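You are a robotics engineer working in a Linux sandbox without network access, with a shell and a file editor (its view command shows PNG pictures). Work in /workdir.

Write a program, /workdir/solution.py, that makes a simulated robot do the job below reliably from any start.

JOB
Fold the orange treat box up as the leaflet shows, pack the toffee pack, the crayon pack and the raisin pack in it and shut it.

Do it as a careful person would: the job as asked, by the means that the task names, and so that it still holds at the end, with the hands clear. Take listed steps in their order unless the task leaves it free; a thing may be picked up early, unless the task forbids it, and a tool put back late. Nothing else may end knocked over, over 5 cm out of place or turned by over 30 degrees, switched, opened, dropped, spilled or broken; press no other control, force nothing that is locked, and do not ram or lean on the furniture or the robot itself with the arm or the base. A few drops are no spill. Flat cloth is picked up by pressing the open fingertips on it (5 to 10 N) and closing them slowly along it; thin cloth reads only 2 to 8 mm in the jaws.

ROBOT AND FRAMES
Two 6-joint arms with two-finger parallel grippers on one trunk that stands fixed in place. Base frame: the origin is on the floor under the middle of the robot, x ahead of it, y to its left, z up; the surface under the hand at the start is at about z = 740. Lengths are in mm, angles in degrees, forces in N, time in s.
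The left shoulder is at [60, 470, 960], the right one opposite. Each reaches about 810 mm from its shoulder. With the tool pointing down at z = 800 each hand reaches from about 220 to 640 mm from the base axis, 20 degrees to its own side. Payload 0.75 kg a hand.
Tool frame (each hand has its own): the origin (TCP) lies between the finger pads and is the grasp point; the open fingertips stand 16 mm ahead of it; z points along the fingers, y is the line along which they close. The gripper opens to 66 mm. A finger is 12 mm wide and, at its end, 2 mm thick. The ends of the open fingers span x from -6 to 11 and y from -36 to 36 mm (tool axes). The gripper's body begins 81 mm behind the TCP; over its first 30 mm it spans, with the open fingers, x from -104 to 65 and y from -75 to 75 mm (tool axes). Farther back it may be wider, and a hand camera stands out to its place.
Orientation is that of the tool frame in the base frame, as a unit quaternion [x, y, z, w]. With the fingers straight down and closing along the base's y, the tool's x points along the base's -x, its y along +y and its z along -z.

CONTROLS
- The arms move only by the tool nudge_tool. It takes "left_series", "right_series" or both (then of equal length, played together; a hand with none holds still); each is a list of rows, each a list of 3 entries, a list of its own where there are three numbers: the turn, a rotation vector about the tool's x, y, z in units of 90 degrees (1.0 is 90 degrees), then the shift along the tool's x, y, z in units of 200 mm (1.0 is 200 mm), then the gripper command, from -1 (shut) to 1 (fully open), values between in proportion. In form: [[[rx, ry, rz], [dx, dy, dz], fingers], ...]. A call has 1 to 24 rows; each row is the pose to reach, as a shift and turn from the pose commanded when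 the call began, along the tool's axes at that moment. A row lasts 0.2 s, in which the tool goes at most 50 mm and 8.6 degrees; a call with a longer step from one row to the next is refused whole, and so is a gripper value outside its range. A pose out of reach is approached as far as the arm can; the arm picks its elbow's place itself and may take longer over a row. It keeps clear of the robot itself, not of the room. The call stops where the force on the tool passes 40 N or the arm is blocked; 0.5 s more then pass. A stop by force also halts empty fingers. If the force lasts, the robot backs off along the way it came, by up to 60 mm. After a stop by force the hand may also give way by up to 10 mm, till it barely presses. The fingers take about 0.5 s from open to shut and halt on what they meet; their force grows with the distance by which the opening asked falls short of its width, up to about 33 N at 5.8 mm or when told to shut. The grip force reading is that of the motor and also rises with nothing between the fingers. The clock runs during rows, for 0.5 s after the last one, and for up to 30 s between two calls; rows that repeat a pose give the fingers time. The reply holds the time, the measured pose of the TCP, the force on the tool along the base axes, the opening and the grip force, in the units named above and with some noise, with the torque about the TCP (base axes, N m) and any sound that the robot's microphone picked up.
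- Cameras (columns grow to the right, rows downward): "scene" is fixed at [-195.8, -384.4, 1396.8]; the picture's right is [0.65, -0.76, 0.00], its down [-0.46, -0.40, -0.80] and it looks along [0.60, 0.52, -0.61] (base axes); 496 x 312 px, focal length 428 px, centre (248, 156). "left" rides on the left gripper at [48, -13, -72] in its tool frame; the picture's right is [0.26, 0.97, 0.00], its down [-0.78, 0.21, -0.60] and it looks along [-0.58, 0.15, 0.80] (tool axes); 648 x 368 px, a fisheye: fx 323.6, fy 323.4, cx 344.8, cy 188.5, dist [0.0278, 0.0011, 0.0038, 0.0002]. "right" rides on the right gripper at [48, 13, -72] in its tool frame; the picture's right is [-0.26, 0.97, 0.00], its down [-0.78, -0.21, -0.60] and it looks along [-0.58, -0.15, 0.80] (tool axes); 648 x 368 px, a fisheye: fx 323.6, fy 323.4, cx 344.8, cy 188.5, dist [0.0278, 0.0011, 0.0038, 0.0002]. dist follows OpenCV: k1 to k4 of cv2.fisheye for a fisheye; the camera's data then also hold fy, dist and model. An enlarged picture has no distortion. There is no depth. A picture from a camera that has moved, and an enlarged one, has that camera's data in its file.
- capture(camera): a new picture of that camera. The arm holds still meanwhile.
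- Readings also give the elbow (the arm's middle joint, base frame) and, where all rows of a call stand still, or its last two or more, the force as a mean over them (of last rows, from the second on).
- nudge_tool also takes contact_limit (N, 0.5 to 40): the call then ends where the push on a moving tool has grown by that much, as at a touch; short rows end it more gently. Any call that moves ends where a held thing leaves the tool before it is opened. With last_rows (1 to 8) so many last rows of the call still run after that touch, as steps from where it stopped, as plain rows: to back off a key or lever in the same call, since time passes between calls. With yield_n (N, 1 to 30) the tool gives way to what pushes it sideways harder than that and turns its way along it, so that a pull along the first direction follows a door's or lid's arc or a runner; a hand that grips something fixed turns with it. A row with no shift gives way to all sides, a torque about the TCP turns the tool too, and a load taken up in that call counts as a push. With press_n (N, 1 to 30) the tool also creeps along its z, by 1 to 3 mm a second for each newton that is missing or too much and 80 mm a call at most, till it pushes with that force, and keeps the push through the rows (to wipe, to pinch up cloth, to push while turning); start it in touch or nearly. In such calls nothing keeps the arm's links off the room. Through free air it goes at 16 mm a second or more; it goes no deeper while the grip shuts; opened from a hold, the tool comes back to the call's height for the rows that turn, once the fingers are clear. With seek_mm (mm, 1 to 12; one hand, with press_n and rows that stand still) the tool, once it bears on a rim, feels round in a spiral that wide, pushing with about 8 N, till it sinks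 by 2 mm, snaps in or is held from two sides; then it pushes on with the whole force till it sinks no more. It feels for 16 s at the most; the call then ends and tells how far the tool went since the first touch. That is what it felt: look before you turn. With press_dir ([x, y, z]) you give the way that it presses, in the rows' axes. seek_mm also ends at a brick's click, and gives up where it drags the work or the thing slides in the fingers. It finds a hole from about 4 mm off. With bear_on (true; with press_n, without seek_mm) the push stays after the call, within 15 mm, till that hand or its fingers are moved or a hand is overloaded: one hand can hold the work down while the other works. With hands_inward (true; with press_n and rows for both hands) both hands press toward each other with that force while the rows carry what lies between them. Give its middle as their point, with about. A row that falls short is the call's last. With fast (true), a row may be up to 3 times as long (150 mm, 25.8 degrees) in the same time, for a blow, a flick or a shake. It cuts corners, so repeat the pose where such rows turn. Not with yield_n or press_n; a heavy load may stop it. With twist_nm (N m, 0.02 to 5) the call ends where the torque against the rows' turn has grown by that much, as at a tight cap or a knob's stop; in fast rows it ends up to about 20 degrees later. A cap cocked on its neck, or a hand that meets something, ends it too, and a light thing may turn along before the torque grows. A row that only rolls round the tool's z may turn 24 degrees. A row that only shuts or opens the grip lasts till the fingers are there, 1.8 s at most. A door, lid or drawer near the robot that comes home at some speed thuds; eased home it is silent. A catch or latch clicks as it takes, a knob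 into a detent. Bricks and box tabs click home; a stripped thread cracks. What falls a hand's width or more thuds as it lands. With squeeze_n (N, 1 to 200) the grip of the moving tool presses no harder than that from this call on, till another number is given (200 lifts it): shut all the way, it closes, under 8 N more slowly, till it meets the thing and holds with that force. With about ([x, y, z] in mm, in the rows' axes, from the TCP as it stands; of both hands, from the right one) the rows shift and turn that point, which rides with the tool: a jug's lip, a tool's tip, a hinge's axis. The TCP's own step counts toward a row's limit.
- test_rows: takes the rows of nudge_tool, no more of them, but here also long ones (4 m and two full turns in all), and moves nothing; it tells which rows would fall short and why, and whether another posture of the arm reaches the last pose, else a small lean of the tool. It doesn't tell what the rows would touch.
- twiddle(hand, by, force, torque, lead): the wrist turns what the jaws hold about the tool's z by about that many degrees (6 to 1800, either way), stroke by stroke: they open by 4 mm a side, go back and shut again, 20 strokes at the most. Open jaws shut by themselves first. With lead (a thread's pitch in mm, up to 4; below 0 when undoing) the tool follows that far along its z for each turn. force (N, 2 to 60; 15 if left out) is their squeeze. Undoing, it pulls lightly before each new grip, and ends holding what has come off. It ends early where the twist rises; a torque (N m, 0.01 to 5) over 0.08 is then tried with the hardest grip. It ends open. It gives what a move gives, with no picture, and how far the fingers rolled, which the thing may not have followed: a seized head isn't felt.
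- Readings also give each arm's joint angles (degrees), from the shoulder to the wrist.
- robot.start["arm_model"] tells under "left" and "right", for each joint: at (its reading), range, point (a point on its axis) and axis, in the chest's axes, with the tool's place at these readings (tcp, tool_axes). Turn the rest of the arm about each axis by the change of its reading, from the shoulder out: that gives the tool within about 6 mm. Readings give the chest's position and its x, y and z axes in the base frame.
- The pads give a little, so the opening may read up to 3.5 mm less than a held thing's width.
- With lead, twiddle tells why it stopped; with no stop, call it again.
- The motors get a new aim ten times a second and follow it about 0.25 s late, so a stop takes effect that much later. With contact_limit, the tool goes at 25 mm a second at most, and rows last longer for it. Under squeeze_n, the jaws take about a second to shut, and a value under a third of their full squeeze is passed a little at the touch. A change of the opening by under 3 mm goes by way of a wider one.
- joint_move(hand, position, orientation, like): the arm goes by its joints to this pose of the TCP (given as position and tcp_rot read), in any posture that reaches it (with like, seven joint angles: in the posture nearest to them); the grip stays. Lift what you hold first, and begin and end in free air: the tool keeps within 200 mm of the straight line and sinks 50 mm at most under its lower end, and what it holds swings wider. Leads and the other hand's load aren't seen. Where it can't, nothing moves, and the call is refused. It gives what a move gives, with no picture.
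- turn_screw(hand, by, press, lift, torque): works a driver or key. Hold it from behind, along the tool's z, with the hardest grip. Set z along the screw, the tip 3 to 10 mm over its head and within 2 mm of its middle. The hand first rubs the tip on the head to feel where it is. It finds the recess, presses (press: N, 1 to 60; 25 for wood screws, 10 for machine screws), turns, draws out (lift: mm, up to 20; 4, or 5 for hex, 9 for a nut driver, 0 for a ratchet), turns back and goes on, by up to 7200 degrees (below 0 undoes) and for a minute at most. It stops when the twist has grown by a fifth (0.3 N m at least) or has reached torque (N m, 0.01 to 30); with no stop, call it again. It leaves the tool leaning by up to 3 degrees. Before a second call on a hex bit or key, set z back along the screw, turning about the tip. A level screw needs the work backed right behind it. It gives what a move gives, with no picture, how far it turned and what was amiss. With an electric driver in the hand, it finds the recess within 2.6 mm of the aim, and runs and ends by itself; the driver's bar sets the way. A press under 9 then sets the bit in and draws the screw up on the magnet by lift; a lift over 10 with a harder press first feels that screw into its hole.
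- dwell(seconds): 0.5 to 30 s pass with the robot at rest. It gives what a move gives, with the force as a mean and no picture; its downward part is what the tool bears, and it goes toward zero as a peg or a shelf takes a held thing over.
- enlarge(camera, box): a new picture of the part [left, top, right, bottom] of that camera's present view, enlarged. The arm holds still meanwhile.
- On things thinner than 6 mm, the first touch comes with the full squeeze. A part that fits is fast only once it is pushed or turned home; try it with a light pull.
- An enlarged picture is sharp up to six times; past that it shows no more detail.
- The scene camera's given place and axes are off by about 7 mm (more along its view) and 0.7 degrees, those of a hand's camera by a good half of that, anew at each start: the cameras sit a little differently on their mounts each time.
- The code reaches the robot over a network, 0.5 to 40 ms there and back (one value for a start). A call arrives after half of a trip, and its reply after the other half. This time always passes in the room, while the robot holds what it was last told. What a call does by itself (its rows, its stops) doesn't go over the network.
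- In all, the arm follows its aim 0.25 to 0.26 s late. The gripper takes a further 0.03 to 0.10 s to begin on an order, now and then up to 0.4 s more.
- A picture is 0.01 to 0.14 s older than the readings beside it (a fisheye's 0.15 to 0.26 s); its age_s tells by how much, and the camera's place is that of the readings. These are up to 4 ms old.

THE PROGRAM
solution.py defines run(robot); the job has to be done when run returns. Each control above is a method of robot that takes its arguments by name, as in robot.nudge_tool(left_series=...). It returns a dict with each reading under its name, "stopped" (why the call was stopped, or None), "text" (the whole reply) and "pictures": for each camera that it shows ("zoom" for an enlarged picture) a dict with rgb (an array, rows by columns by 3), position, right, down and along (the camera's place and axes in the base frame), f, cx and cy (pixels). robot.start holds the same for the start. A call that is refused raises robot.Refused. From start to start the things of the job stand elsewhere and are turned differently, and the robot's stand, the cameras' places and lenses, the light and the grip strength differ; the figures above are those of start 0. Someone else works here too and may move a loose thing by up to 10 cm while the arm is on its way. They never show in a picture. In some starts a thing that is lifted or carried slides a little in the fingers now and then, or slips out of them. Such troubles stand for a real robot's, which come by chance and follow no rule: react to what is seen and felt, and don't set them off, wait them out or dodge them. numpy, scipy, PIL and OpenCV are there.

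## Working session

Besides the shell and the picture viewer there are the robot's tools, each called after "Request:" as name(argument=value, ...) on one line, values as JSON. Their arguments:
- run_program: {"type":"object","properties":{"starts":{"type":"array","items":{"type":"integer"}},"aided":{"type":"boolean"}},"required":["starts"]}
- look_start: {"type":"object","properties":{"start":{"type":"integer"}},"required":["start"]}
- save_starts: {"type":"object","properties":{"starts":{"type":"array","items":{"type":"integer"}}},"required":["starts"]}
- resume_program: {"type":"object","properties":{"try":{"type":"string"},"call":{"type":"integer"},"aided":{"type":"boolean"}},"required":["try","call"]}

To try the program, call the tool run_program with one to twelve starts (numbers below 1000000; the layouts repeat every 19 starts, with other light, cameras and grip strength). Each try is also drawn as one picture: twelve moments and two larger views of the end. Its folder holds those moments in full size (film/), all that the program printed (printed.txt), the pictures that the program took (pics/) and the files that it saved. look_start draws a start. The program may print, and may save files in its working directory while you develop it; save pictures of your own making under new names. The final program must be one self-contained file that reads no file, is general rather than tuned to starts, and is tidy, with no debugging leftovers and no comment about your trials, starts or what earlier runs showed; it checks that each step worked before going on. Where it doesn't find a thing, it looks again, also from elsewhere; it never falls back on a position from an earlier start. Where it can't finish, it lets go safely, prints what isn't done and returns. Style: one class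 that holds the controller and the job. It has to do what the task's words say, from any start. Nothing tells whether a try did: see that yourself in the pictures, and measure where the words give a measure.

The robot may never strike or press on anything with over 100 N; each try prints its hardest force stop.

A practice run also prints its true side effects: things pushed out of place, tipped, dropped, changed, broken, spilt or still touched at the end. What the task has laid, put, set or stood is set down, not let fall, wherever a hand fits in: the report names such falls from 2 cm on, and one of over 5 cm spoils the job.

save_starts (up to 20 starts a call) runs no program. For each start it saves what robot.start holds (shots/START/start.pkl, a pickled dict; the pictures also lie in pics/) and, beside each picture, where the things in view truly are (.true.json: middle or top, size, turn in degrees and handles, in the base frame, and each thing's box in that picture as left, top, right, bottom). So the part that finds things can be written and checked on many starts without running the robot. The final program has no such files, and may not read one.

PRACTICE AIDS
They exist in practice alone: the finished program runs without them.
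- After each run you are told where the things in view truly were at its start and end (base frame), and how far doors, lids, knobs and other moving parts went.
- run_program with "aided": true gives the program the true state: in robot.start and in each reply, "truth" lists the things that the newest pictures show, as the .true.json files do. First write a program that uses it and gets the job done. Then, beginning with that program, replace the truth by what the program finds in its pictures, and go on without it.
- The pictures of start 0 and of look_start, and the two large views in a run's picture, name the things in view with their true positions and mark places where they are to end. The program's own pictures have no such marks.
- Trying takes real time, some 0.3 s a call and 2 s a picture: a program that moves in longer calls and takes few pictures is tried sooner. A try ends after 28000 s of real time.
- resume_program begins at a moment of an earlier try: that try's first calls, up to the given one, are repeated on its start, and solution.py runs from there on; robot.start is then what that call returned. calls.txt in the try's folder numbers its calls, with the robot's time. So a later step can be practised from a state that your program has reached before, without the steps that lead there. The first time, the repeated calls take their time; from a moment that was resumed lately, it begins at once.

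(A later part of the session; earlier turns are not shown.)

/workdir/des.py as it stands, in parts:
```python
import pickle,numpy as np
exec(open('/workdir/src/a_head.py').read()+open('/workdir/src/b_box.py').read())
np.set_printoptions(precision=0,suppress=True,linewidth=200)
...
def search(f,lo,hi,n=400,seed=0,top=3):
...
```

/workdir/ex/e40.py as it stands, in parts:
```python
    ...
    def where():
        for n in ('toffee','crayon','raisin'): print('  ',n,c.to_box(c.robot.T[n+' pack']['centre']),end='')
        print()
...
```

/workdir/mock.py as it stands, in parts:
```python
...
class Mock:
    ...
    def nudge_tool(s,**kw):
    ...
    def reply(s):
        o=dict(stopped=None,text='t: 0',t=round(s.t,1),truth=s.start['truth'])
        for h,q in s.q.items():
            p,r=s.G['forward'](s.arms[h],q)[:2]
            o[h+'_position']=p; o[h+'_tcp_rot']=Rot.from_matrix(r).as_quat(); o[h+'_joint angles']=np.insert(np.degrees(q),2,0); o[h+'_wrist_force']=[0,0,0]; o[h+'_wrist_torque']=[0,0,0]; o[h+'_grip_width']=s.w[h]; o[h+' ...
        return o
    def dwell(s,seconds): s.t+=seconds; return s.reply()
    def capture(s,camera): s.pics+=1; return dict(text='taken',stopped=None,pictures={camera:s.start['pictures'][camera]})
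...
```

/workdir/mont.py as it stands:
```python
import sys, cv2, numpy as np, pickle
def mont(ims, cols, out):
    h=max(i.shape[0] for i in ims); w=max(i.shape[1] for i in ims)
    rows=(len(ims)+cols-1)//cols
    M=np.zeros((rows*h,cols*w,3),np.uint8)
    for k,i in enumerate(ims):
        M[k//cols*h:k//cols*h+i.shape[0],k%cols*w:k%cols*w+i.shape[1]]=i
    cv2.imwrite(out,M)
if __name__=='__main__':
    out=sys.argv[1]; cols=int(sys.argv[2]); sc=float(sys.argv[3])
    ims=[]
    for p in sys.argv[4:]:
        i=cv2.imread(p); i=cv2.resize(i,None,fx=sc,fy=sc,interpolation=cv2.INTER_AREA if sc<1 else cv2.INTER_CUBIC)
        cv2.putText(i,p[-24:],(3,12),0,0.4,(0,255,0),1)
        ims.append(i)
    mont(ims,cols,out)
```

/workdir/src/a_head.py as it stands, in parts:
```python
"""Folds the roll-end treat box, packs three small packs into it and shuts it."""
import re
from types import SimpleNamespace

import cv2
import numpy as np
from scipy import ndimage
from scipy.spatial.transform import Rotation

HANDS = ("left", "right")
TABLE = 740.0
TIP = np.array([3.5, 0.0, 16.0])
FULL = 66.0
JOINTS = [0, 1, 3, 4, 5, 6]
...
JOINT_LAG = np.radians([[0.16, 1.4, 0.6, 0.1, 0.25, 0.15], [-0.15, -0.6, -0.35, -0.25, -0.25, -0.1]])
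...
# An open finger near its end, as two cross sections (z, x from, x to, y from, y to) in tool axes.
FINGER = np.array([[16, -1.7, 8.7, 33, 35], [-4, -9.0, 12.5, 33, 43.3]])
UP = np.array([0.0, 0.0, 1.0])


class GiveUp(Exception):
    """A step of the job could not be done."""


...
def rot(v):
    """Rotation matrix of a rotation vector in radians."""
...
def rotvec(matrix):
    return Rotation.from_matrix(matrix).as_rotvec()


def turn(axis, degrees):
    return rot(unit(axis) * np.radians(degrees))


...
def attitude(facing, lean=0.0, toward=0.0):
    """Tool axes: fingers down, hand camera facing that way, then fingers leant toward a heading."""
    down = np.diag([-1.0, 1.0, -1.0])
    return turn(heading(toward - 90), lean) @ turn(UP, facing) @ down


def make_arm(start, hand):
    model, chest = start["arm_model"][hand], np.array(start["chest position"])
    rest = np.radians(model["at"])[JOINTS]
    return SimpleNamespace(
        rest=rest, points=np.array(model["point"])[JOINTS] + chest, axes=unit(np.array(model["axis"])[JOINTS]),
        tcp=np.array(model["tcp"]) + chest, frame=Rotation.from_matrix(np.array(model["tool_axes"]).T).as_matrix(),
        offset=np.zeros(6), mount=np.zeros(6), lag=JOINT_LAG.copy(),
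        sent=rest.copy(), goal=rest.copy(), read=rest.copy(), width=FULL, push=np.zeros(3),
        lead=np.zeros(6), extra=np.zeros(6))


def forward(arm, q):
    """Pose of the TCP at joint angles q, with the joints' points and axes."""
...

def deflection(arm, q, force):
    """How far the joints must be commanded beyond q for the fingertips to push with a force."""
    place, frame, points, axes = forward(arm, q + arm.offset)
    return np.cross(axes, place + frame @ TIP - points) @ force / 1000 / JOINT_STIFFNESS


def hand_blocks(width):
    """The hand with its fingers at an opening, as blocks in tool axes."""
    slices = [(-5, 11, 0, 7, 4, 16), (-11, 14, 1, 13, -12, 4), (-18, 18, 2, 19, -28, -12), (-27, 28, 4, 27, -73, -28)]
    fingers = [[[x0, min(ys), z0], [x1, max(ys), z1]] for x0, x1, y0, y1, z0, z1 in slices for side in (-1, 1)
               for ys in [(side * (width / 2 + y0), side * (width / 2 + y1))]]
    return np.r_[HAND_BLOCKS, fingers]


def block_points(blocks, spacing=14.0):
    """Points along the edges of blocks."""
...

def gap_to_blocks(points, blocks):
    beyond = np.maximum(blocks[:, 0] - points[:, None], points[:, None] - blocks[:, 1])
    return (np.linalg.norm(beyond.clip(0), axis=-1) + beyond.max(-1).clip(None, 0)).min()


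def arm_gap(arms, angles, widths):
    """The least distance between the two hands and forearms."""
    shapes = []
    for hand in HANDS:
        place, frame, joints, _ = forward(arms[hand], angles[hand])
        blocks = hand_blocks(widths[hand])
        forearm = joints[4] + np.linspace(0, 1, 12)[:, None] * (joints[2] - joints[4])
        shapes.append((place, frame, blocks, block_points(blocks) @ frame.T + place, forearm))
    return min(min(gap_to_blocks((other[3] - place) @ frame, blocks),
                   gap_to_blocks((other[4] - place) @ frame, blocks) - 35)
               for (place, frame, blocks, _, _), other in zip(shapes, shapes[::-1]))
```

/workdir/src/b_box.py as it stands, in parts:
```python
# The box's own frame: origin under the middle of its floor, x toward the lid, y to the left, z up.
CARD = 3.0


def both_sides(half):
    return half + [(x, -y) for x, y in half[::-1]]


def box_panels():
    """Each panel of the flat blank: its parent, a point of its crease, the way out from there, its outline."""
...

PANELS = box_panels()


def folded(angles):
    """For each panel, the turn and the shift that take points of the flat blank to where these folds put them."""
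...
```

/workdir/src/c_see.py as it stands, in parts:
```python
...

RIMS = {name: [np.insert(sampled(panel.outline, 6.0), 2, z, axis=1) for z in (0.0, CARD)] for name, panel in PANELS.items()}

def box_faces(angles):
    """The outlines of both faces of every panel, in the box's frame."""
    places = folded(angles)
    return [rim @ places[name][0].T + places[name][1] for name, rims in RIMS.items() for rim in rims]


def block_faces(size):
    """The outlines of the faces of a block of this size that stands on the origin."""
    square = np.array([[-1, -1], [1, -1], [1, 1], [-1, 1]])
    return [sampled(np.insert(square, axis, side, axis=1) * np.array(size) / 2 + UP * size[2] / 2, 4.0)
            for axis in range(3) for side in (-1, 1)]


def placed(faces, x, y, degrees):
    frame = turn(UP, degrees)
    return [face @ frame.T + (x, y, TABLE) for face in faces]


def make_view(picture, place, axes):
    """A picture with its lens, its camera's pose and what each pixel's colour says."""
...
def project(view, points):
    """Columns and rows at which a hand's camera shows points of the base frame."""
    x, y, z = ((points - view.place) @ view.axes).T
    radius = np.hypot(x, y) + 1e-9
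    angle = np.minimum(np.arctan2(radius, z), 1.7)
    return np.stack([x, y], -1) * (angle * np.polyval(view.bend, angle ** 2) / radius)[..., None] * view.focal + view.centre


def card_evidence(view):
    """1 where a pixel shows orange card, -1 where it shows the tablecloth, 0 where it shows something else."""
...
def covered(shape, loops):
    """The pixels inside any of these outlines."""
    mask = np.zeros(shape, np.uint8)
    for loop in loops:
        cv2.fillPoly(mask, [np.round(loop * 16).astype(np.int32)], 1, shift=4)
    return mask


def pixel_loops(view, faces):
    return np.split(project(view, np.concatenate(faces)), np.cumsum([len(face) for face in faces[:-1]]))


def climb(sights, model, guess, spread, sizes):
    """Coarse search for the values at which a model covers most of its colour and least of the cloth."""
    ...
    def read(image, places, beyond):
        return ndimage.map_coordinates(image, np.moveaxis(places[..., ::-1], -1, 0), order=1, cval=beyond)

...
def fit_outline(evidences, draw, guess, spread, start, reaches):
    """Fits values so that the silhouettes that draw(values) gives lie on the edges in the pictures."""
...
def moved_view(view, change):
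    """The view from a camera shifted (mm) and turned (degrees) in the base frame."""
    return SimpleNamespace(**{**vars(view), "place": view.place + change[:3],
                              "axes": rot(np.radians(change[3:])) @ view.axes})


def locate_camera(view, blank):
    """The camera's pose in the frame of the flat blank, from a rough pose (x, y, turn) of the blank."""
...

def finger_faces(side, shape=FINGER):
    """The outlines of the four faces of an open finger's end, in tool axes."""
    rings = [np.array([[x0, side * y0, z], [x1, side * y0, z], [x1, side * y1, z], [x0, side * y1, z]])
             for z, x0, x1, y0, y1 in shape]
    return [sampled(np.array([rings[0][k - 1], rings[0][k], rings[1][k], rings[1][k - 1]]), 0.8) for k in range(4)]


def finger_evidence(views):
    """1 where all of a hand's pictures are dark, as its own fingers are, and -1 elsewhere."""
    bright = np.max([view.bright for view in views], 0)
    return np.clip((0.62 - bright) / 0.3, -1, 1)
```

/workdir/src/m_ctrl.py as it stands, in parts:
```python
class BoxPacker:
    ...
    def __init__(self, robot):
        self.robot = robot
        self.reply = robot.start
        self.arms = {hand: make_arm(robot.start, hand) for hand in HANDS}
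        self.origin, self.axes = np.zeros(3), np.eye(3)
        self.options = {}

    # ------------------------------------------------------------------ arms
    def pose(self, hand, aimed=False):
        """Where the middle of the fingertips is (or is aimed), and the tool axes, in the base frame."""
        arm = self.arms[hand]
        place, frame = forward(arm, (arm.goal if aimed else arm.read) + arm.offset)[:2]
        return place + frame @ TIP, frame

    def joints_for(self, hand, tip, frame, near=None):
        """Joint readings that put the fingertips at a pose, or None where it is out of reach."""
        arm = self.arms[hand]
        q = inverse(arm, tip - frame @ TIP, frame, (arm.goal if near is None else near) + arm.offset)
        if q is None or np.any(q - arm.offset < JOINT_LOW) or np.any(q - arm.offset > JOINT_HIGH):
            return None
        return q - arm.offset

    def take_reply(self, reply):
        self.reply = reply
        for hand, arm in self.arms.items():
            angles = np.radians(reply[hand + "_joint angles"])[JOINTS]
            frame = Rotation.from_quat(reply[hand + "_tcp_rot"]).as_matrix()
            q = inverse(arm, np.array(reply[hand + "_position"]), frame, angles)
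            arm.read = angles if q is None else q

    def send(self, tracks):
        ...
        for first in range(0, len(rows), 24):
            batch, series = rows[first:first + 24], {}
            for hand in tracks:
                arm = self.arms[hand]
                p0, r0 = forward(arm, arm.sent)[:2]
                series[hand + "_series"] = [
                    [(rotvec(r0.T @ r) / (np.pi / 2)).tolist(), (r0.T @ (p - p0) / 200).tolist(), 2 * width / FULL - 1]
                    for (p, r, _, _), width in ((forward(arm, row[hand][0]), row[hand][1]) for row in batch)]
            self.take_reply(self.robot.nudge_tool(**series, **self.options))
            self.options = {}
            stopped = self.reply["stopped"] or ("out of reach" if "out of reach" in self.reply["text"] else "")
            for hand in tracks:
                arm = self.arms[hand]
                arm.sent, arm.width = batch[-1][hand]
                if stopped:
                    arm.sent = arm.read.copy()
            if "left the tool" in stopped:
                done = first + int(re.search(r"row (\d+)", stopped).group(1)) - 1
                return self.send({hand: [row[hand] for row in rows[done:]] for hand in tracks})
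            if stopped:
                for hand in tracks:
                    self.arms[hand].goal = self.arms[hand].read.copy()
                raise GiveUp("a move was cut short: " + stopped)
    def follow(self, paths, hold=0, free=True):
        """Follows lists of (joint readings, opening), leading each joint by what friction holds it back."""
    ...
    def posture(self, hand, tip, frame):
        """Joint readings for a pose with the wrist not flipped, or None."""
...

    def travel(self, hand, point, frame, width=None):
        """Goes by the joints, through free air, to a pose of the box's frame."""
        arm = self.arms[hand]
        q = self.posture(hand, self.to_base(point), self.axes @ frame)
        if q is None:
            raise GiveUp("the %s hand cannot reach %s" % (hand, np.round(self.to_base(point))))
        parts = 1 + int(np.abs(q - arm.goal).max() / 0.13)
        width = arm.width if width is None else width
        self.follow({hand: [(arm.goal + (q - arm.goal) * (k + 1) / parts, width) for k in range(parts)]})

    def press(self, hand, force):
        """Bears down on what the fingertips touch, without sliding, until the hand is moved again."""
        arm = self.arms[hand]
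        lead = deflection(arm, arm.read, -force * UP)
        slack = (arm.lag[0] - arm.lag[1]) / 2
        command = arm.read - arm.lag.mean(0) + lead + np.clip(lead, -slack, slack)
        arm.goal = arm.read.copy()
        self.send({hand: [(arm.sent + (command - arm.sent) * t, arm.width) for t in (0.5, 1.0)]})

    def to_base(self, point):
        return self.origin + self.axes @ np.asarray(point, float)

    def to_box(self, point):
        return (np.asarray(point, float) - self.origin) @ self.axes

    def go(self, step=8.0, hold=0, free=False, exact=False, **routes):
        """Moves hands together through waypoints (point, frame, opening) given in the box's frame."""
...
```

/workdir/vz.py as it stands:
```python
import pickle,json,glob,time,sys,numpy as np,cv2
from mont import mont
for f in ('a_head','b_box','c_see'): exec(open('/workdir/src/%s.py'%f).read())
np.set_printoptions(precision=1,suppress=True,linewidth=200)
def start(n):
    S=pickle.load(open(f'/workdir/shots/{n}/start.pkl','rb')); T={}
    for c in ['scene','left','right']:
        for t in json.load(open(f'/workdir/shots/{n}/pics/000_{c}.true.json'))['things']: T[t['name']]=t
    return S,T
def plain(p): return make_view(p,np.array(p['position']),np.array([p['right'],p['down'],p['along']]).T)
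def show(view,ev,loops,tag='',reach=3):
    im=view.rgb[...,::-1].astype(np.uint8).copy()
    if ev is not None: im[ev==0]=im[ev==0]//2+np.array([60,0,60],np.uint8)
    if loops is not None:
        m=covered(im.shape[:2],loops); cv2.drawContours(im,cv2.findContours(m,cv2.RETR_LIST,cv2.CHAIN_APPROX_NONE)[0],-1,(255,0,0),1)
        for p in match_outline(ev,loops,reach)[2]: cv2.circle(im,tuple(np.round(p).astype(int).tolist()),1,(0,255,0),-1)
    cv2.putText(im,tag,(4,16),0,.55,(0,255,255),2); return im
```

```bash
cd /workdir && grep -rh "heard" runs/05*/printed.txt | head -3; cp -r src v/src_old && python3 - <<'E'
import re
s=open('src/a_head.py').read()
s=s.replace("FINGER = np.array([[16, -1.7, 8.7, 33, 35], [-4, -9.0, 12.5, 33, 43.3]])","FINGER = np.array([[16, -1.7, 8.2, 33, 35.2], [-4, -10.1, 11.7, 35.5, 45.4]])")
s=s.replace("from scipy import ndimage\n","from scipy import ndimage\nfrom scipy.optimize import least_squares\n")
s=s.replace('''HANDS = ("left", "right")\n''','''HANDS = ("left", "right")\nSIDE = {"left": 1, "right": -1}\nOTHER = {"left": "right", "right": "left"}\n''')
s=s.replace('''    rest = np.radians(model["at"])[JOINTS]
''','''    rest = np.radians(model["at"])[JOINTS]
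    picture, tool = start["pictures"][hand], Rotation.from_quat(start[hand + "_tcp_rot"]).as_matrix()
    lens_axes = tool.T @ np.array([picture["right"], picture["down"], picture["along"]]).T
''')
s=s.replace('''        offset=np.zeros(6), mount=np.zeros(6), lag=JOINT_LAG.copy(),
''','''        lens=tool.T @ (np.array(picture["position"]) - start[hand + "_position"]),
        lens_axes=Rotation.from_matrix(lens_axes).as_matrix(),
        offset=np.zeros(6), mount=np.zeros(6), lag=JOINT_LAG.copy(),
''')
s=s.replace('''def deflection(arm''','''def camera_pose(arm, q, mount):
    """Place and axes of a hand's camera at true joint angles q, with its mount off by (mm, degrees)."""
    place, frame = forward(arm, q)[:2]
    return place + frame @ (arm.lens + mount[:3]), frame @ rot(np.radians(mount[3:])) @ arm.lens_axes


def deflection(arm''')
s=s[:s.index('def arm_gap')]+'''def arm_shape(arm, q, width):
    """The hand's pose, its blocks, points on them and points along the forearm, at joint readings q."""
    place, frame, joints, _ = forward(arm, q + arm.offset)
    blocks, points = hand_hull(int(round(width)))
    return SimpleNamespace(place=place, frame=frame, blocks=blocks, points=points @ frame.T + place,
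                           forearm=joints[4] + np.linspace(0, 1, 12)[:, None] * (joints[2] - joints[4]))


def gap_to_hand(shape, points):
    return gap_to_blocks((points - shape.place) @ shape.frame, shape.blocks)


def arm_gap(one, other):
    """The least distance between two hands and forearms."""
    return min(min(gap_to_hand(a, b.points), gap_to_hand(a, b.forearm) - 35) for a, b in ((one, other), (other, one)))


def room_left(shape):
    """How far a hand keeps from the robot's platform and from the rim of the working space."""
    def outside(points, margin):
        x, y, z = points.T
        return min(np.maximum(x - 160, z - 830).min(), np.maximum(np.minimum(445 - y, 660 - x), z - 885).min()) - margin
    return min(outside(shape.points, 0), outside(shape.forearm, 35))
'''
s=s.replace('''def gap_to_blocks''','''@lru_cache(maxsize=None)
def hand_hull(width):
    blocks = hand_blocks(width)
    return blocks, block_points(blocks)


def gap_to_blocks''').replace("import re\n","import re\nfrom functools import lru_cache\n")
open('src/a_head.py','w').write(s)

s=open('src/c_see.py').read()
s=s.replace('def finger_faces(side, shape=FINGER):','def finger_faces(side):').replace('in shape]\n','in FINGER]\n')
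s=s.replace('''def block_faces''','''def box_points(angles):
    """Points all over the box's panels, in the box's frame."""
    places = folded(angles)
    return np.concatenate([(rims[0][::2] * share + rims[0].mean(0) * (1 - share)) @ places[name][0].T + places[name][1]
                           for name, rims in RIMS.items() for share in (1.0, 0.6)])


def block_faces''')
s=s.replace('''def placed(faces, x, y, degrees):
    frame = turn(UP, degrees)
    return [face @ frame.T + (x, y, TABLE) for face in faces]''','''def placed(faces, x, y, degrees, z=TABLE):
    frame = turn(UP, degrees)
    return [face @ frame.T + (x, y, z) for face in faces]''')
s=s[:s.index('def finger_evidence')]+'''def locate_mount(arm, views):
    """How a camera sits off its mount, from where its pictures show the hand's own dark fingertips."""
    evidence = np.clip((0.62 - np.sort([view.bright for view in views], 0)[-2]) / 0.3, -1, 1)
    view = SimpleNamespace(**{**vars(views[0]), "place": arm.lens, "axes": arm.lens_axes})
    faces = finger_faces(1) + finger_faces(-1)
    return fit_outline([evidence], lambda change: [pixel_loops(moved_view(view, change), faces)], np.zeros(6),
                       np.array([4.0, 4.0, 4.0, 0.3, 0.3, 0.3]), np.zeros(6), (36, 24, 16, 10, 6, 3))


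def calibrate_arms(arms, sightings, mounts, blank):
    """Fits both arms' joint offsets and camera mounts and the blank's pose to the cameras' poses over the blank."""
    def whitener(doubt):
        return np.linalg.cholesky(np.linalg.inv(doubt)).T

    seen = [(hand, q, fit, whitener(fit.doubt / 3 + np.diag([1, 1, 1, 0.06, 0.06, 0.06]))) for hand, q, fit in sightings]
    held = {hand: whitener(fit.doubt + np.diag([0.1, 0.1, 0.1, 0, 0, 0])) for hand, fit in mounts.items()}

    def misses(values):
        own, back = dict(zip(HANDS, values[3:].reshape(2, 12))), turn(UP, -values[2])
        rows = []
        for hand, q, fit, weight in seen:
            place, axes = camera_pose(arms[hand], q + np.radians(own[hand][:6]), own[hand][6:])
            rows.append(weight @ np.r_[back @ (place - (*values[:2], TABLE)) - fit.place,
                                       np.degrees(rotvec(back @ axes @ fit.axes.T))])
        for hand in HANDS:
            rows += [own[hand][:6] / (3, 1.5, 1.5, 4, 2, 3), held[hand] @ (own[hand][6:] - mounts[hand].values)]
        return np.concatenate(rows)

    first = least_squares(misses, np.r_[blank, np.zeros(24)], max_nfev=8)
    best = least_squares(misses, first.x, loss="soft_l1", f_scale=2.0, max_nfev=12)
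    return best.x[:3], dict(zip(HANDS, best.x[3:].reshape(2, 12))), np.abs(best.fun[:6 * len(seen)]).reshape(-1, 6).max(1)


def pack_tint(view, name):
    """How strongly each pixel has a pack's colour: about 1 on the pack, 0 or less on cloth and card."""
    return (view.warm * PACKS[name].tint[0] + view.red * PACKS[name].tint[1]) * (view.warm * PACKS[name].warm > 0)


def ray_to_level(view, pixel, z):
    """The point at a height that a pixel shows."""
    flat = (pixel - view.centre) / view.focal
    angle = radius = np.linalg.norm(flat) + 1e-9
    for _ in range(5):
        angle = radius / np.polyval(view.bend, angle ** 2)
    way = view.axes @ np.r_[flat / radius * np.sin(angle), np.cos(angle)]
    return view.place + way * (z - view.place[2]) / min(way[2], -1e-3)


def locate_pack(view, name, floor=TABLE):
    """Where a pack lies and how it is turned, or None where the picture does not show it."""
    tint = pack_tint(view, name)
    mask = ((tint > 0.4) & (view.bright > 0.3)).astype(np.uint8)
    mask = cv2.morphologyEx(cv2.morphologyEx(mask, cv2.MORPH_OPEN, np.ones((3, 3))), cv2.MORPH_CLOSE, np.ones((9, 9)))
    count, labels, stats, middles = cv2.connectedComponentsWithStats(mask)
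    blobs = []
    for label in range(1, count):
        spot = ray_to_level(view, middles[label], floor + 14)
        area = stats[label, cv2.CC_STAT_AREA] * (np.linalg.norm(spot - view.place) / view.focal[0]) ** 2
        if 300 < area < 6000 and 190 < spot[0] < 630 and -260 < spot[1] < 300:
            blobs.append((area, label, spot))
    if not blobs:
        return None
    _, label, spot = max(blobs, key=lambda blob: blob[0])
    evidence = np.clip(2.4 * tint / np.median(tint[labels == label]) - 1, -1, 1)
    evidence *= view.bright > np.where(evidence > 0, 0.2, 0.42)
    filled = np.maximum(evidence, 2.0 * covered(mask.shape, [cv2.convexHull(np.argwhere(labels == label)[:, ::-1])[:, 0]]) - 1)
    filled = np.where(cv2.erode((filled > 0.99).astype(np.uint8), np.ones((5, 5))) > 0, 1.0, evidence).astype(np.float32)
    wide, long, high = PACKS[name].size
    fits = []
    for size in ((long, wide, high), (long, high, wide)):
        faces = block_faces(size)
        for yaw in (-60, 0, 60):
            def model(values):
                return placed(faces, *values, floor)
            spread = np.array([30.0, 30.0, 90.0])
            rough = climb([(view, filled)], model, np.r_[spot[:2], yaw], spread, (0.2, 0.07))
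            fit = fit_outline([filled], lambda values: [pixel_loops(view, model(values))], rough, spread, rough, (8, 4, 3))
            fit.size, fit.place, fit.yaw = size, np.r_[fit.values[:2], floor + size[2] / 2], (fit.values[2] + 90) % 180 - 90
            fits.append(fit)
            if fit.share > 0.85 and fit.good > 40 and size[2] == high:
                return fit
    best = max(fits, key=lambda fit: fit.share * fit.good * (1.3 if fit.size[2] == high else 1.0))
    return best if best.good > 15 else None
'''
s=s.replace('''RIMS = {''','''RIMS = {''')
open('src/c_see.py','w').write(s)
s=open('src/b_box.py').read()
s=s.replace("CARD = 3.0\n",'''CARD = 3.0
# Each pack's size, its colour as weights of a pixel's warmth and redness, and its place across the box's floor.
PACKS = {
    "crayon": SimpleNamespace(size=(30, 70, 17), tint=(-4.5, 0.0), warm=-1, place=0),
    "toffee": SimpleNamespace(size=(36, 62, 18), tint=(6.0, -11.0), warm=1, place=42),
    "raisin": SimpleNamespace(size=(34, 50, 18), tint=(-5.2, 7.5), warm=1, place=-42)}
''')
open('src/b_box.py','w').write("\n\n"+s)
E
cat > t4.py <<'E'
from vz import *
ims=[]
for n in range(0,39):
    S,T=start(n); b=T['orange treat box']; o='%2d'%n
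    v=plain(S['pictures']['right']); im=show(v,None,None,str(n)); bad=0
    for k in PACKS:
        t=T.get(k+' pack'); t0=time.time(); f=locate_pack(v,k)
        if t is None: continue
        u=project(v,np.array([t['centre']]))[0]; inview=(u>0).all() and (u<(648,368)).all()
        if f is None: o+=' | %s %s'%(k[0],'MISS' if inview else '-'); bad|=inview; continue
        o+=' | %s d%s %.0f g%d %.2f h%d'%(k[0],(f.place[:2]-t['centre'][:2]).round().astype(int),f.yaw-t['yaw']-90,f.good,f.share,f.size[2]); bad|=f.share<.7 or f.size[2]>20
        m=covered(im.shape[:2],pixel_loops(v,placed(block_faces(f.size),*f.values))); cv2.drawContours(im,cv2.findContours(m,cv2.RETR_LIST,cv2.CHAIN_APPROX_NONE)[0],-1,(0,255,0),1)
    print(o)
    if bad: ims.append(im[:260,230:])
mont(ims[:16],4,'v/a.png')
E
rm -f v/a.png; time python3 t4.py
```

```text
   ! 149 heard: click
   ! 149 heard: click
   ! 149 heard: click
 0 | c d[ 1 44] 0 g141 0.80 h17 | t - | r d[ 2 41] 0 g146 0.95 h18
 1 | c d[-5 -3] -1 g73 0.95 h17 | t - | r d[-4 -2] 0 g131 0.89 h18
 2 | c d[9 8] 5 g136 0.79 h17 | t - | r d[-3 15] 3 g55 0.98 h18
 3 | c d[-15   6] -5 g99 0.86 h17 | t - | r d[-19   8] -4 g116 0.85 h18
 4 | c d[-24  22] -5 g47 0.96 h17 | t - | r d[-27  15] -3 g135 0.81 h18
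 5 | c d[  4 -14] -3 g179 0.99 h17 | t d[-4 -2] -3 g170 0.98 h18 | r d[  0 -14] -3 g127 0.94 h18
 6 | c MISS | t - | r d[ 4 -2] -6 g99 0.93 h18
 7 | c d[  0 -10] -4 g176 0.95 h17 | t - | r d[  0 -17] -4 g125 0.95 h18
 8 | c d[ 5 -2] 0 g140 0.93 h17 | t - | r d[ 5 -3] -1 g140 0.95 h18
 9 | c d[15 -1] -3 g124 0.98 h17 | t - | r d[10 -7] -4 g162 0.97 h18
10 | c d[21 21] -3 g42 0.88 h17 | t d[25 17] -1 g184 0.94 h18 | r d[22 13] -3 g110 0.97 h18
11 | c d[-9 13] 1 g113 1.00 h17 | t d[-2  8] 1 g138 0.90 h18 | r d[-2 11] 2 g110 0.86 h18
12 | c - | t - | r d[ 1 18] 0 g133 0.94 h18
13 | c d[ 3 -5] -1 g93 0.87 h17 | t - | r d[ 1 -5] -5 g93 0.85 h18
14 | c d[ 0 11] 1 g116 0.92 h17 | t - | r d[ 1 12] 1 g120 0.97 h18
15 | c d[  9 -18] -1 g120 0.90 h17 | t - | r d[ 13 -19] -1 g139 0.97 h18
16 | c d[-1  2] 1 g100 0.92 h17 | t d[-2  2] 0 g63 0.97 h18 | r d[-2  1] 1 g106 0.96 h18
17 | c d[-5  6] 0 g100 0.78 h17 | t d[-5 12] -1 g73 0.96 h18 | r d[-10   9] -7 g72 0.67 h18
18 | c d[ 3 -9] 1 g166 0.88 h17 | t d[  0 -12] 2 g69 0.97 h18 | r d[ 1 -8] 2 g91 0.95 h18
19 | c d[ 0 34] 2 g178 0.86 h17 | t - | r d[ 1 35] 1 g133 0.86 h18
20 | c MISS | t d[-8 10] -90 g49 0.98 h18 | r d[-15  -7] -0 g121 0.86 h18
21 | c d[2 7] 4 g126 0.98 h17 | t - | r MISS
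22 | c d[15 22] 86 g44 0.96 h17 | t - | r d[-11   4] -3 g94 0.85 h18
23 | c d[-10  -1] 75 g34 0.37 h17 | t - | r d[-26  16] -3 g111 0.75 h18
24 | c d[ -3 -16] -3 g181 0.96 h17 | t d[-4 -5] -3 g159 0.98 h18 | r d[ -5 -14] -4 g116 0.89 h18
25 | c d[18 12] -2 g144 1.00 h17 | t d[ 8 17] -1 g95 0.98 h18 | r d[13  6] -3 g94 0.96 h18
26 | c d[ -4 -12] -3 g161 0.77 h17 | t - | r d[ -5 -18] -3 g132 0.89 h18
27 | c d[5 0] 1 g121 0.92 h17 | t - | r d[4 0] 0 g137 0.94 h18
28 | c d[4 4] -3 g124 0.97 h17 | t - | r d[ 0 -3] -4 g131 0.98 h18
29 | c d[14 16] -1 g44 0.94 h17 | t d[18 14] -2 g140 0.99 h18 | r d[17 12] -2 g115 1.00 h18
30 | c d[-1  8] 1 g87 0.98 h17 | t - | r d[2 4] 2 g100 0.95 h18
31 | c d[ 2 17] -1 g87 0.63 h17 | t - | r d[ 0 17] -0 g132 0.90 h18
32 | c d[ 2 -6] -4 g99 0.77 h17 | t - | r d[-1 -4] -7 g78 0.74 h18
33 | c d[-9 16] 1 g169 0.86 h17 | t d[-10  13] 2 g81 0.98 h18 | r d[-9 18] 0 g108 0.84 h18
34 | c d[ 11 -19] -1 g44 0.65 h17 | t - | r d[ 10 -20] -1 g148 0.88 h18
35 | c d[-6  1] 1 g142 0.90 h17 | t d[-5  1] 1 g187 0.95 h18 | r d[-9  2] 2 g103 0.86 h18
36 | c d[-9  9] -2 g59 0.97 h17 | t d[-12  11] -1 g70 0.96 h18 | r d[-11   7] -4 g95 0.86 h18
37 | c d[ 4 -6] -0 g116 0.89 h17 | t d[ 3 -8] 1 g131 0.78 h18 | r d[ 2 -7] -2 g85 0.74 h18
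38 | c d[ 6 42] 1 g159 0.89 h17 | t - | r d[ 5 40] 1 g148 0.91 h18
real	0m5.264s
user	0m4.496s
sys	0m0.374s
```

View /workdir/v/a.png

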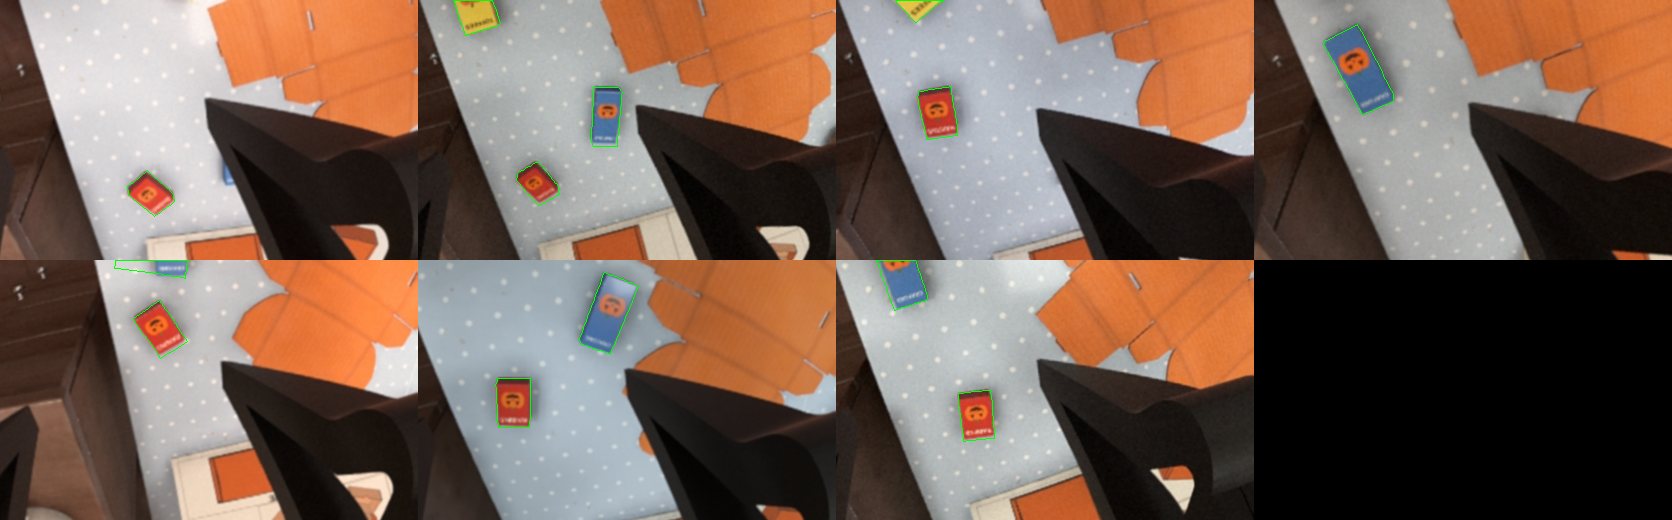

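```bash
cd /workdir && python3 - <<'E'
s=open('src/a_head.py').read()
s=s.replace('''class GiveUp(Exception):
    """A step of the job could not be done."""''','''class Setback(Exception):
    """A step of the job did not work out."""''')
open('src/a_head.py','w').write(s)
s=open('src/m_ctrl.py').read().replace('GiveUp','Setback')
s=s.replace('''        self.origin, self.axes = np.zeros(3), np.eye(3)
        self.options = {}
''','''        self.options, self.clicks = {}, 0
        self.origin, self.axes, self.angles = np.array([360.0, 125.0, TABLE]), np.eye(3), dict.fromkeys(HINGES, 0.0)
        self.packs, self.packed, self.holding = {}, set(), {}
''')
s=s.replace('''        self.reply = reply
''','''        self.reply = reply
        self.clicks += bool(re.search(r"heard:.*click", reply["text"]))
''')
s=s.replace('''            self.take_reply(self.robot.nudge_tool(**series, **self.options))
''','''            try:
                self.take_reply(self.robot.nudge_tool(**series, **self.options))
            except self.robot.Refused as refusal:
                for hand in tracks:
                    self.arms[hand].goal = self.arms[hand].read.copy()
                raise Setback("a move was refused: %s" % refusal)
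''')
s=s[:s.index('    def travel(')]+'''    def clear_way(self, hand, goal, width, margin):
        """Joint readings to pass through, up to the goal, that keep clear of the box, the room and the other arm."""
        arm, other = self.arms[hand], self.arms[OTHER[hand]]
        other, box = arm_shape(other, other.goal, other.width), self.to_base(box_points(self.angles))

        def clearance(q):
            shape = arm_shape(arm, q, width)
            return min(arm_gap(shape, other) - 4, room_left(shape) - 8, gap_to_hand(shape, box) - margin,
                       shape.points[:, 2].min() - TABLE - 15 - margin)

        def lifted(q):
            place, frame = forward(arm, q + arm.offset)[:2]
            return [self.joints_for(hand, place + frame @ TIP + np.array(shift) * (1, SIDE[hand], 1), frame, q)
                    for shift in ((0, 0, 60), (0, 70, 40), (0, 80, 120))]

        @lru_cache(maxsize=None)
        def leg(first, last):
            count = 3 + int(np.abs(stops[last] - stops[first]).max() / 0.12)
            return min(clearance(q) for q in np.linspace(stops[first], stops[last], count))

        stops = [arm.goal, goal, self.posture(hand, PARKED[hand], attitude(0))] + lifted(arm.goal) + lifted(goal)
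        ways = [(0, *out, *hub, *back, 1) for out in ((), (3,), (4,), (5,)) for hub in ((), (2,))
                for back in ((), (6,), (7,), (8,))]
        ways = [list(zip(way, way[1:])) for way in ways if all(stops[k] is not None for k in way)]
        ways.sort(key=lambda way: sum(np.abs(stops[a] - stops[b]).max() + 0.1 for a, b in way))
        enough = min(16.0, clearance(arm.goal) - 2, clearance(goal) - 2)
        chosen = next((way for way in ways if all(leg(*pair) >= enough for pair in way)), None)
        chosen = chosen or max(ways, key=lambda way: min(leg(*pair) for pair in way))
        return [stops[last] for _, last in chosen]

    def travel(self, hand, tip, frame, width=None, hold=0, margin=0.0):
        """Goes by the joints, through free air, to a pose of the base frame."""
        arm = self.arms[hand]
        goal = self.posture(hand, np.asarray(tip, float), frame)
        if goal is None:
            raise Setback("the %s hand cannot reach %s" % (hand, np.round(tip)))
        width = arm.width if width is None else width
        if np.abs(goal - arm.goal).max() < 0.02 and width == arm.width:
            return
        path, at = [], arm.goal
        for stop in self.clear_way(hand, goal, max(width, self.reply[hand + "_grip_width"]), margin):
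            path += [(q, width) for q in np.linspace(at, stop, 2 + int(np.abs(stop - at).max() / 0.13))[1:]]
            at = stop
        self.follow({hand: path}, hold=hold)

    def approach(self, hand, point, frame, width=None, **options):
        """Travels to a pose of the box's frame."""
        self.travel(hand, self.to_base(point), self.axes @ frame, width, **options)

    def park(self, hand):
        self.travel(hand, PARKED[hand], attitude(0), FULL)

'''+s[s.index('    def press('):]
s=s.replace('''    def to_base(self, point):
        return self.origin + self.axes @ np.asarray(point, float)''','''    def bear(self, hand, force):
        """Has a hand bear down with this force on top of its next moves."""
        self.arms[hand].push = -force * UP

    def squeeze(self, force):
        """Limits the grip of the hand that moves next."""
        self.options = {"squeeze_n": force}

    def wait(self, seconds):
        self.take_reply(self.robot.dwell(seconds=seconds))

    def to_base(self, points):
        return self.origin + np.asarray(points, float) @ self.axes.T''')
s+='''
    def move(self, hand, *route, **options):
        self.go(**options, **{hand: route})

    def tip(self, hand):
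        """Where a hand's fingertips are, in the box's frame."""
        return self.to_box(self.pose(hand)[0])
'''
open('src/m_ctrl.py','w').write(s)
s=open('src/b_box.py').read()
s=s.replace("PANELS = box_panels()\n","PANELS = box_panels()\nHINGES = [name for name in PANELS if name != \"floor\"]\n")
open('src/b_box.py','w').write(s)
E
cat > src/d_poses.py <<'E'


# Where the hands wait, and where on the table the box stands for each part of the job, within both arms' reach.
PARKED = {"left": np.array([340.0, 310.0, 950.0]), "right": np.array([340.0, -230.0, 950.0])}
FOLDING_SPOT, PACKING_SPOT, RIGHT_WING_SPOT, CLOSING_SPOT = (368, 110), (360, 30), (368, -25), (382, 75)
# Poses (fingertips, facing, lean, toward) from which each hand's camera is calibrated on the flat blank.
SURVEY = {
    "left": [((370, 191, 898), 164, 43, 12), ((391, 151, 855), -55, 50, -73), ((303, 253, 893), -41, 46, -126),
             ((300, 150, 900), 0, 0, 0), ((490, 246, 855), 47, 42, -151), ((359, 80, 835), 24, 49, 46),
             ((504, 226, 863), 155, 38, -62)],
    "right": [((292, 36, 876), -37, 30, -9), ((323, 107, 909), -36, 38, 87), ((300, -20, 880), 20, 20, 40),
              ((348, -45, 867), 88, 43, 1), ((340, -32, 845), 103, 34, -53), ((334, -118, 857), 62, 50, 114),
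              ((493, -56, 864), 108, 48, 111)]}
# Poses from which the right hand looks for the packs.
SEARCH = [((300, -100, 960), 0, 10, 180), ((400, -90, 960), 0, 0, 0), ((330, 10, 960), 0, 10, 45),
          ((330, -190, 940), 0, 0, 0), ((430, 60, 960), 20, 20, 70)]
# Poses in the box's frame from which a hand looks at the box.
LOOKS = {
    "left": {"top": ((-60, 60, 150), 0, 0, 0), "ears": ((-60, 120, 140), 0, 0, 0), "side": ((15, 130, 190), -90, 12, -90),
             "front": ((-70, 40, 190), 0, 10, 0)},
    "right": {"top": ((-60, -70, 150), 0, 15, 45), "side": ((15, -130, 190), 90, 15, 90),
              "front": ((-70, -20, 190), 0, 15, 20)}}


def sin_cos(degrees):
    return np.sin(np.radians(degrees)), np.cos(np.radians(degrees))


def swung(out, normal, degrees):
    """The way out from a crease and the inward normal of a flap that is folded up from a panel."""
    sin, cos = sin_cos(degrees)
    return out * cos + normal * sin, normal * cos - out * sin


def stand_off(normal, frame):
    """How far the middle of the shut fingertips stays from the middle of a card that they touch."""
    return CARD / 2 + 5.5 * abs(normal @ frame[:, 0]) + 2 * abs(normal @ frame[:, 1])


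def pinch_pose(x, z, tilt, span, width):
    """One fingertip on a wall beside its left ear, the other farther out and raised by the tilt."""
    return np.array([x, 68, z]) + turn(X, tilt) @ Y * span / 2, attitude(0, tilt, 90), width


def crank_pose(end, angle):
    """The fingers on the left ear of the back (end 1) or front wall (end -1), rolled along with the wall."""
    out, normal = swung(end * X, UP, angle)
    lean = np.interp(angle, (0, 60, 120, 170), (45, 38, 38, 45))
    fingers = attitude(0, lean, np.interp(angle, (60, 140), (-90, -90 if end > 0 else -104)))[:, 2]
    along, closing = swung(Y, normal, np.degrees(np.arctan(fingers @ normal / (fingers @ Y))))
    frame = np.c_[np.cross(closing, fingers), closing, fingers]
    frame = frame * (-1, -1, 1) if frame[:, 0] @ out < 0 else frame
    return np.array([end * 51.5, 80, CARD / 2]) + 25 * out + 29 * along + 12 * fingers, frame


def ear_point(end, side, wall, angle, frame, gap=0.0):
    """The shut fingertips behind an ear that is folded by this angle."""
    out, normal = swung(end * X, UP, wall)
    along, inward = swung(side * Y, normal, angle)
    point = np.array([end * 51.5, side * 80, CARD / 2]) + 11 * out + 33 * along - inward * (stand_off(inward, frame) + gap)
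    return np.maximum(point, (-np.inf, -np.inf, 16))


def roll_pose(side, y, z, width=0.0, tilt=10.0):
    """The inner fingertip at this place across a side flap, the other one outside it."""
    lean = np.interp(tilt, (10, 18), (30, 0))
    frame = turn(X, -side * tilt) @ attitude(0, lean, 0)
    point = np.array([0, side * y, z + 5.2 * sin_cos(lean)[0]])
    return point + frame[:, 1] * np.sign(frame[1, 1]) * side * width / 2, frame, width


def flap_edge_pose(side, angle, past, below, width=0.0, tilt=18.0):
    """The inner fingertip against the end of a side flap that is raised by this angle."""
    sin, cos = sin_cos(angle)
    return roll_pose(side, 85.2 + 107 * cos - past, CARD / 2 + 107 * sin - below, width, tilt)


def lid_axes(slope, back):
    """The lid's crease, the way out along it and its inward normal, with the lid this far forward of upright."""
    return np.array([51.5, 0, CARD / 2]) + 49 * swung(X, UP, back)[0], *swung(UP, -X, slope)


def wing_pose(side, angle, slope, back):
    """The fingers on a lid wing from above, rolled along with it."""
    crease, out, normal = lid_axes(slope, back)
    along = swung(side * Y, normal, angle)[0]
    fingers, across = swung(-out, -along, np.interp(angle, (0, 50, 110, 150), (15, 15, 28, 25)))
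    return crease + side * 72 * Y + 62 * out + 29 * along, np.c_[-across, np.cross(across, fingers), fingers]


def tuck_pose(angle, slope, back, slant=8.0):
    """The fingers on the tuck flap from its left end, rolled along with it."""
    crease, out, normal = lid_axes(slope, back)
    along = swung(out, normal, angle)[0]
    fingers, across = swung(-Y, -along, slant)
    return crease + 100 * out + 55 * Y + 22 * along, np.c_[-across, np.cross(across, fingers), fingers]


def tuck_touch(slope, angle, back, gap=0.0):
    """The shut fingertips on the outside of the tuck flap."""
    frame = attitude(90, np.interp(slope + angle, (80, 100), (24, 36)), 0)
    crease, out, normal = lid_axes(slope, back)
    along, inward = swung(out, normal, angle)
    return crease - 15 * Y + 100 * out + 22 * along - inward * (stand_off(inward, frame) + gap), frame, 0.0


def tuck_straddle(slope, angle, shift, width=None, reach=27.0):
    """The lower fingertip on the outside of the tuck flap; without a width, the upper one is on the lid."""
    lean = np.clip(np.interp(slope + angle, (100, 160), (36, 48)) + max(slope - 58, 0) / 4, 30, 52)
    closing = swung(X, UP, lean)[0]
    crease, out, normal = lid_axes(slope, 92)
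    along, inward = swung(out, normal, angle)
    point = 100 * out + reach * along - inward * CARD / 2
    width = -(point @ normal + CARD / 2) / (closing @ normal) if width is None else width
    return crease + (shift, -12, 0) + point + closing * width / 2, attitude(90, lean, 0), width


def lid_touch(slope, shift, gap):
    """The shut fingertips on the outside of the lid."""
    frame = attitude(0, 8, -90)
    crease, out, normal = lid_axes(slope, 84)
    return crease + (shift, 38, 0) + 52 * out - normal * (stand_off(normal, frame) + gap), frame, 0.0
E
sed -i 's/^UP = np.array(\[0.0, 0.0, 1.0\])/X, Y, UP = np.eye(3)/' src/a_head.py
cat > src/n_look.py <<'E'

    # ------------------------------------------------------------------ looking

    def snap(self, hand):
        """A picture from a hand's camera, placed by the arm's calibration."""
        arm = self.arms[hand]
        picture = self.robot.capture(camera=hand)["pictures"][hand]
        return make_view(picture, *camera_pose(arm, arm.read + arm.offset, arm.mount))

    def box_pose(self):
        return np.r_[self.origin[:2], np.degrees(np.arctan2(self.axes[1, 0], self.axes[0, 0]))]

    def put_box(self, x, y, degrees=0.0, z=TABLE):
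        self.origin, self.axes = np.array([x, y, z], float), turn(UP, degrees)

    def calibrate(self):
        """Finds the flat blank, and from pictures of it how far the arms and cameras are from where they read."""
        sightings, mounts, blank = [], {}, self.box_pose()
        for hand in HANDS:
            self.park(OTHER[hand])
            views = []
            for tip, *angles in SURVEY[hand]:
                self.travel(hand, tip, attitude(*angles), FULL, hold=2, margin=25.0)
                views.append(self.snap(hand))
                fit = locate_camera(views[-1], blank)
                for degrees in (-25, 25):
                    if fit.share < 0.8:
                        fit = max(fit, locate_camera(views[-1], blank + (0, 0, degrees)), key=lambda fit: fit.share * fit.good)
                if fit.share >= 0.8 and fit.good >= 60:
                    sightings.append((hand, self.arms[hand].read.copy(), fit))
                    blank = (blank + fit.blank) / 2 if len(sightings) > 1 else fit.blank
            mounts[hand] = locate_mount(self.arms[hand], views)
            if sum(seen == hand for seen, _, _ in sightings) < 4 or mounts[hand].good < 100:
                raise Setback("the %s hand's camera does not see enough of the flat box" % hand)
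        blank, errors, misses = calibrate_arms(self.arms, sightings, mounts, blank)
        self.put_box(*blank)
        if np.sort(misses)[-2] > 5 or misses.max() > 12:
            raise Setback("the pictures of the flat box do not agree")
        for hand, arm in self.arms.items():
            arm.offset, arm.mount = np.radians(errors[hand][:6]), errors[hand][6:]

    def fit_box(self, views, loose):
        """Fits the box's pose and folds to pictures; the loose folds may be far from what is expected."""
        def model(values):
            return placed(box_faces(dict(zip(HINGES, values[4:]))), *values[:4])

        def draw(values):
            faces = model(values)
            return [pixel_loops(view, faces) for view in views]

        guess = np.r_[self.box_pose(), TABLE, [self.angles[name] for name in HINGES]]
        spread = np.r_[20.0, 20.0, 10.0, 1.0, [25.0 if name in loose else 3.0 for name in HINGES]]
        evidences = [card_evidence(view) for view in views]
        fit = fit_outline(evidences, draw, guess, spread, guess, (16, 10, 6, 4, 3))
        if fit.share < 0.93:
            free = np.eye(len(guess))[spread > 5]
            rough = climb(list(zip(views, evidences)), lambda change: model(guess + change @ free), np.zeros(len(free)),
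                          free @ spread * 2, (0.8, 0.4, 0.2, 0.08))
            start = guess + rough @ free
            second = fit_outline(evidences, draw, np.r_[start[:3], guess[3:]], spread, start, (10, 6, 4, 3))
            fit = max(fit, second, key=lambda fit: fit.good * fit.share)
        return fit

    def look(self, hand, pose=None, expect=None):
        """Looks at the box, from elsewhere too if need be, and updates its pose and folds."""
        self.angles.update(expect or {})
        loose = set(expect or ())
        for name in [pose] + [name for name in LOOKS[hand] if name != pose]:
            if name:
                point, *angles = LOOKS[hand][name]
                self.approach(hand, point, attitude(*angles), FULL, hold=2)
            fit = self.fit_box([self.snap(hand)], loose)
            if fit.share > 0.7 and fit.good > 60:
                self.put_box(*fit.values[:4])
                self.angles = dict(zip(HINGES, fit.values[4:]))
                return
            loose = set(HINGES)
        raise Setback("the box is not to be made out")

    def find_packs(self, names):
        """Looks over the table until all these packs are found."""
        missing = set(names)
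        for tip, *angles in SEARCH:
            self.travel("right", tip, attitude(*angles), FULL, hold=2)
            view = self.snap("right")
            for name in sorted(missing):
                fit = locate_pack(view, name)
                if fit and fit.share > 0.6 and fit.good > 70:
                    self.packs[name] = fit
                    missing.remove(name)
            if not missing:
                return
        raise Setback("the %s pack is not to be seen" % " and the ".join(sorted(missing)))
E
python3 - <<'E'
import numpy as np
G={}
exec(''.join(open('/workdir/src/%s.py'%f).read() for f in ('a_head','b_box','c_see','d_poses')),G)
G['BoxPacker']=object
exec('def fin'+open('/workdir/dev.py').read().split('def fin')[1],G)
g=type('g',(),G); f=lambda n:G[n]
def cmp(t,a,b): print(t,[float(np.abs(np.array(x,float)-np.array(y,float)).max().round(4)) for x,y in zip(a,b)])
for e in (1,-1):
    for a in (0,100,170): cmp('crank',f('crank_pose')(e,a),f('fork')(e,1,a,np.interp(a,(0,60,120,170),(45,38,38,45)),np.interp(a,(60,140),(0,-14*(e<0))),up=-1))
    cmp('wing',f('wing_pose')(e,70,-6,84),f('wingpose')(e,70,np.interp(70,(0,50,110,150),(15,15,28,25)),-1,l=62,u0=29))
cmp('tuck',f('tuck_pose')(70,20,84),f('tuckpose')(1,70,8,y=55,psi=20))
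cmp('touch',f('tuck_touch')(40,50,88,3),f('tk')(40,50,f('attitude')(90,30,0),-15,3,u0=22))
cmp('vee',f('tuck_straddle')(70,106,6),f('vee')(70,106,dx=6))
cmp('pin',f('pinch_pose')(70,3,20,55,36),f('pin')((70,68,3),90,0,20,55,36))
A=f('attitude')(0,8,-90); cmp('lid',f('lid_touch')(80,6,2),(f('lidtip')(80,A,38,l=52,off=2)+[6,0,0],A))
E
```

```text
crank [0.0, 0.0]
crank [0.0, 0.0]
crank [0.0, 0.0]
wing [0.0, 0.0]
crank [0.0, 0.0]
crank [0.0, 0.0]
crank [0.0, 0.0]
wing [0.0, 0.0]
tuck [0.0, 0.0]
touch [0.0, 0.0, 0.0]
vee [0.0, 0.0, 0.0]
pin [0.0, 0.0, 0.0]
lid [0.0, 0.0]
```

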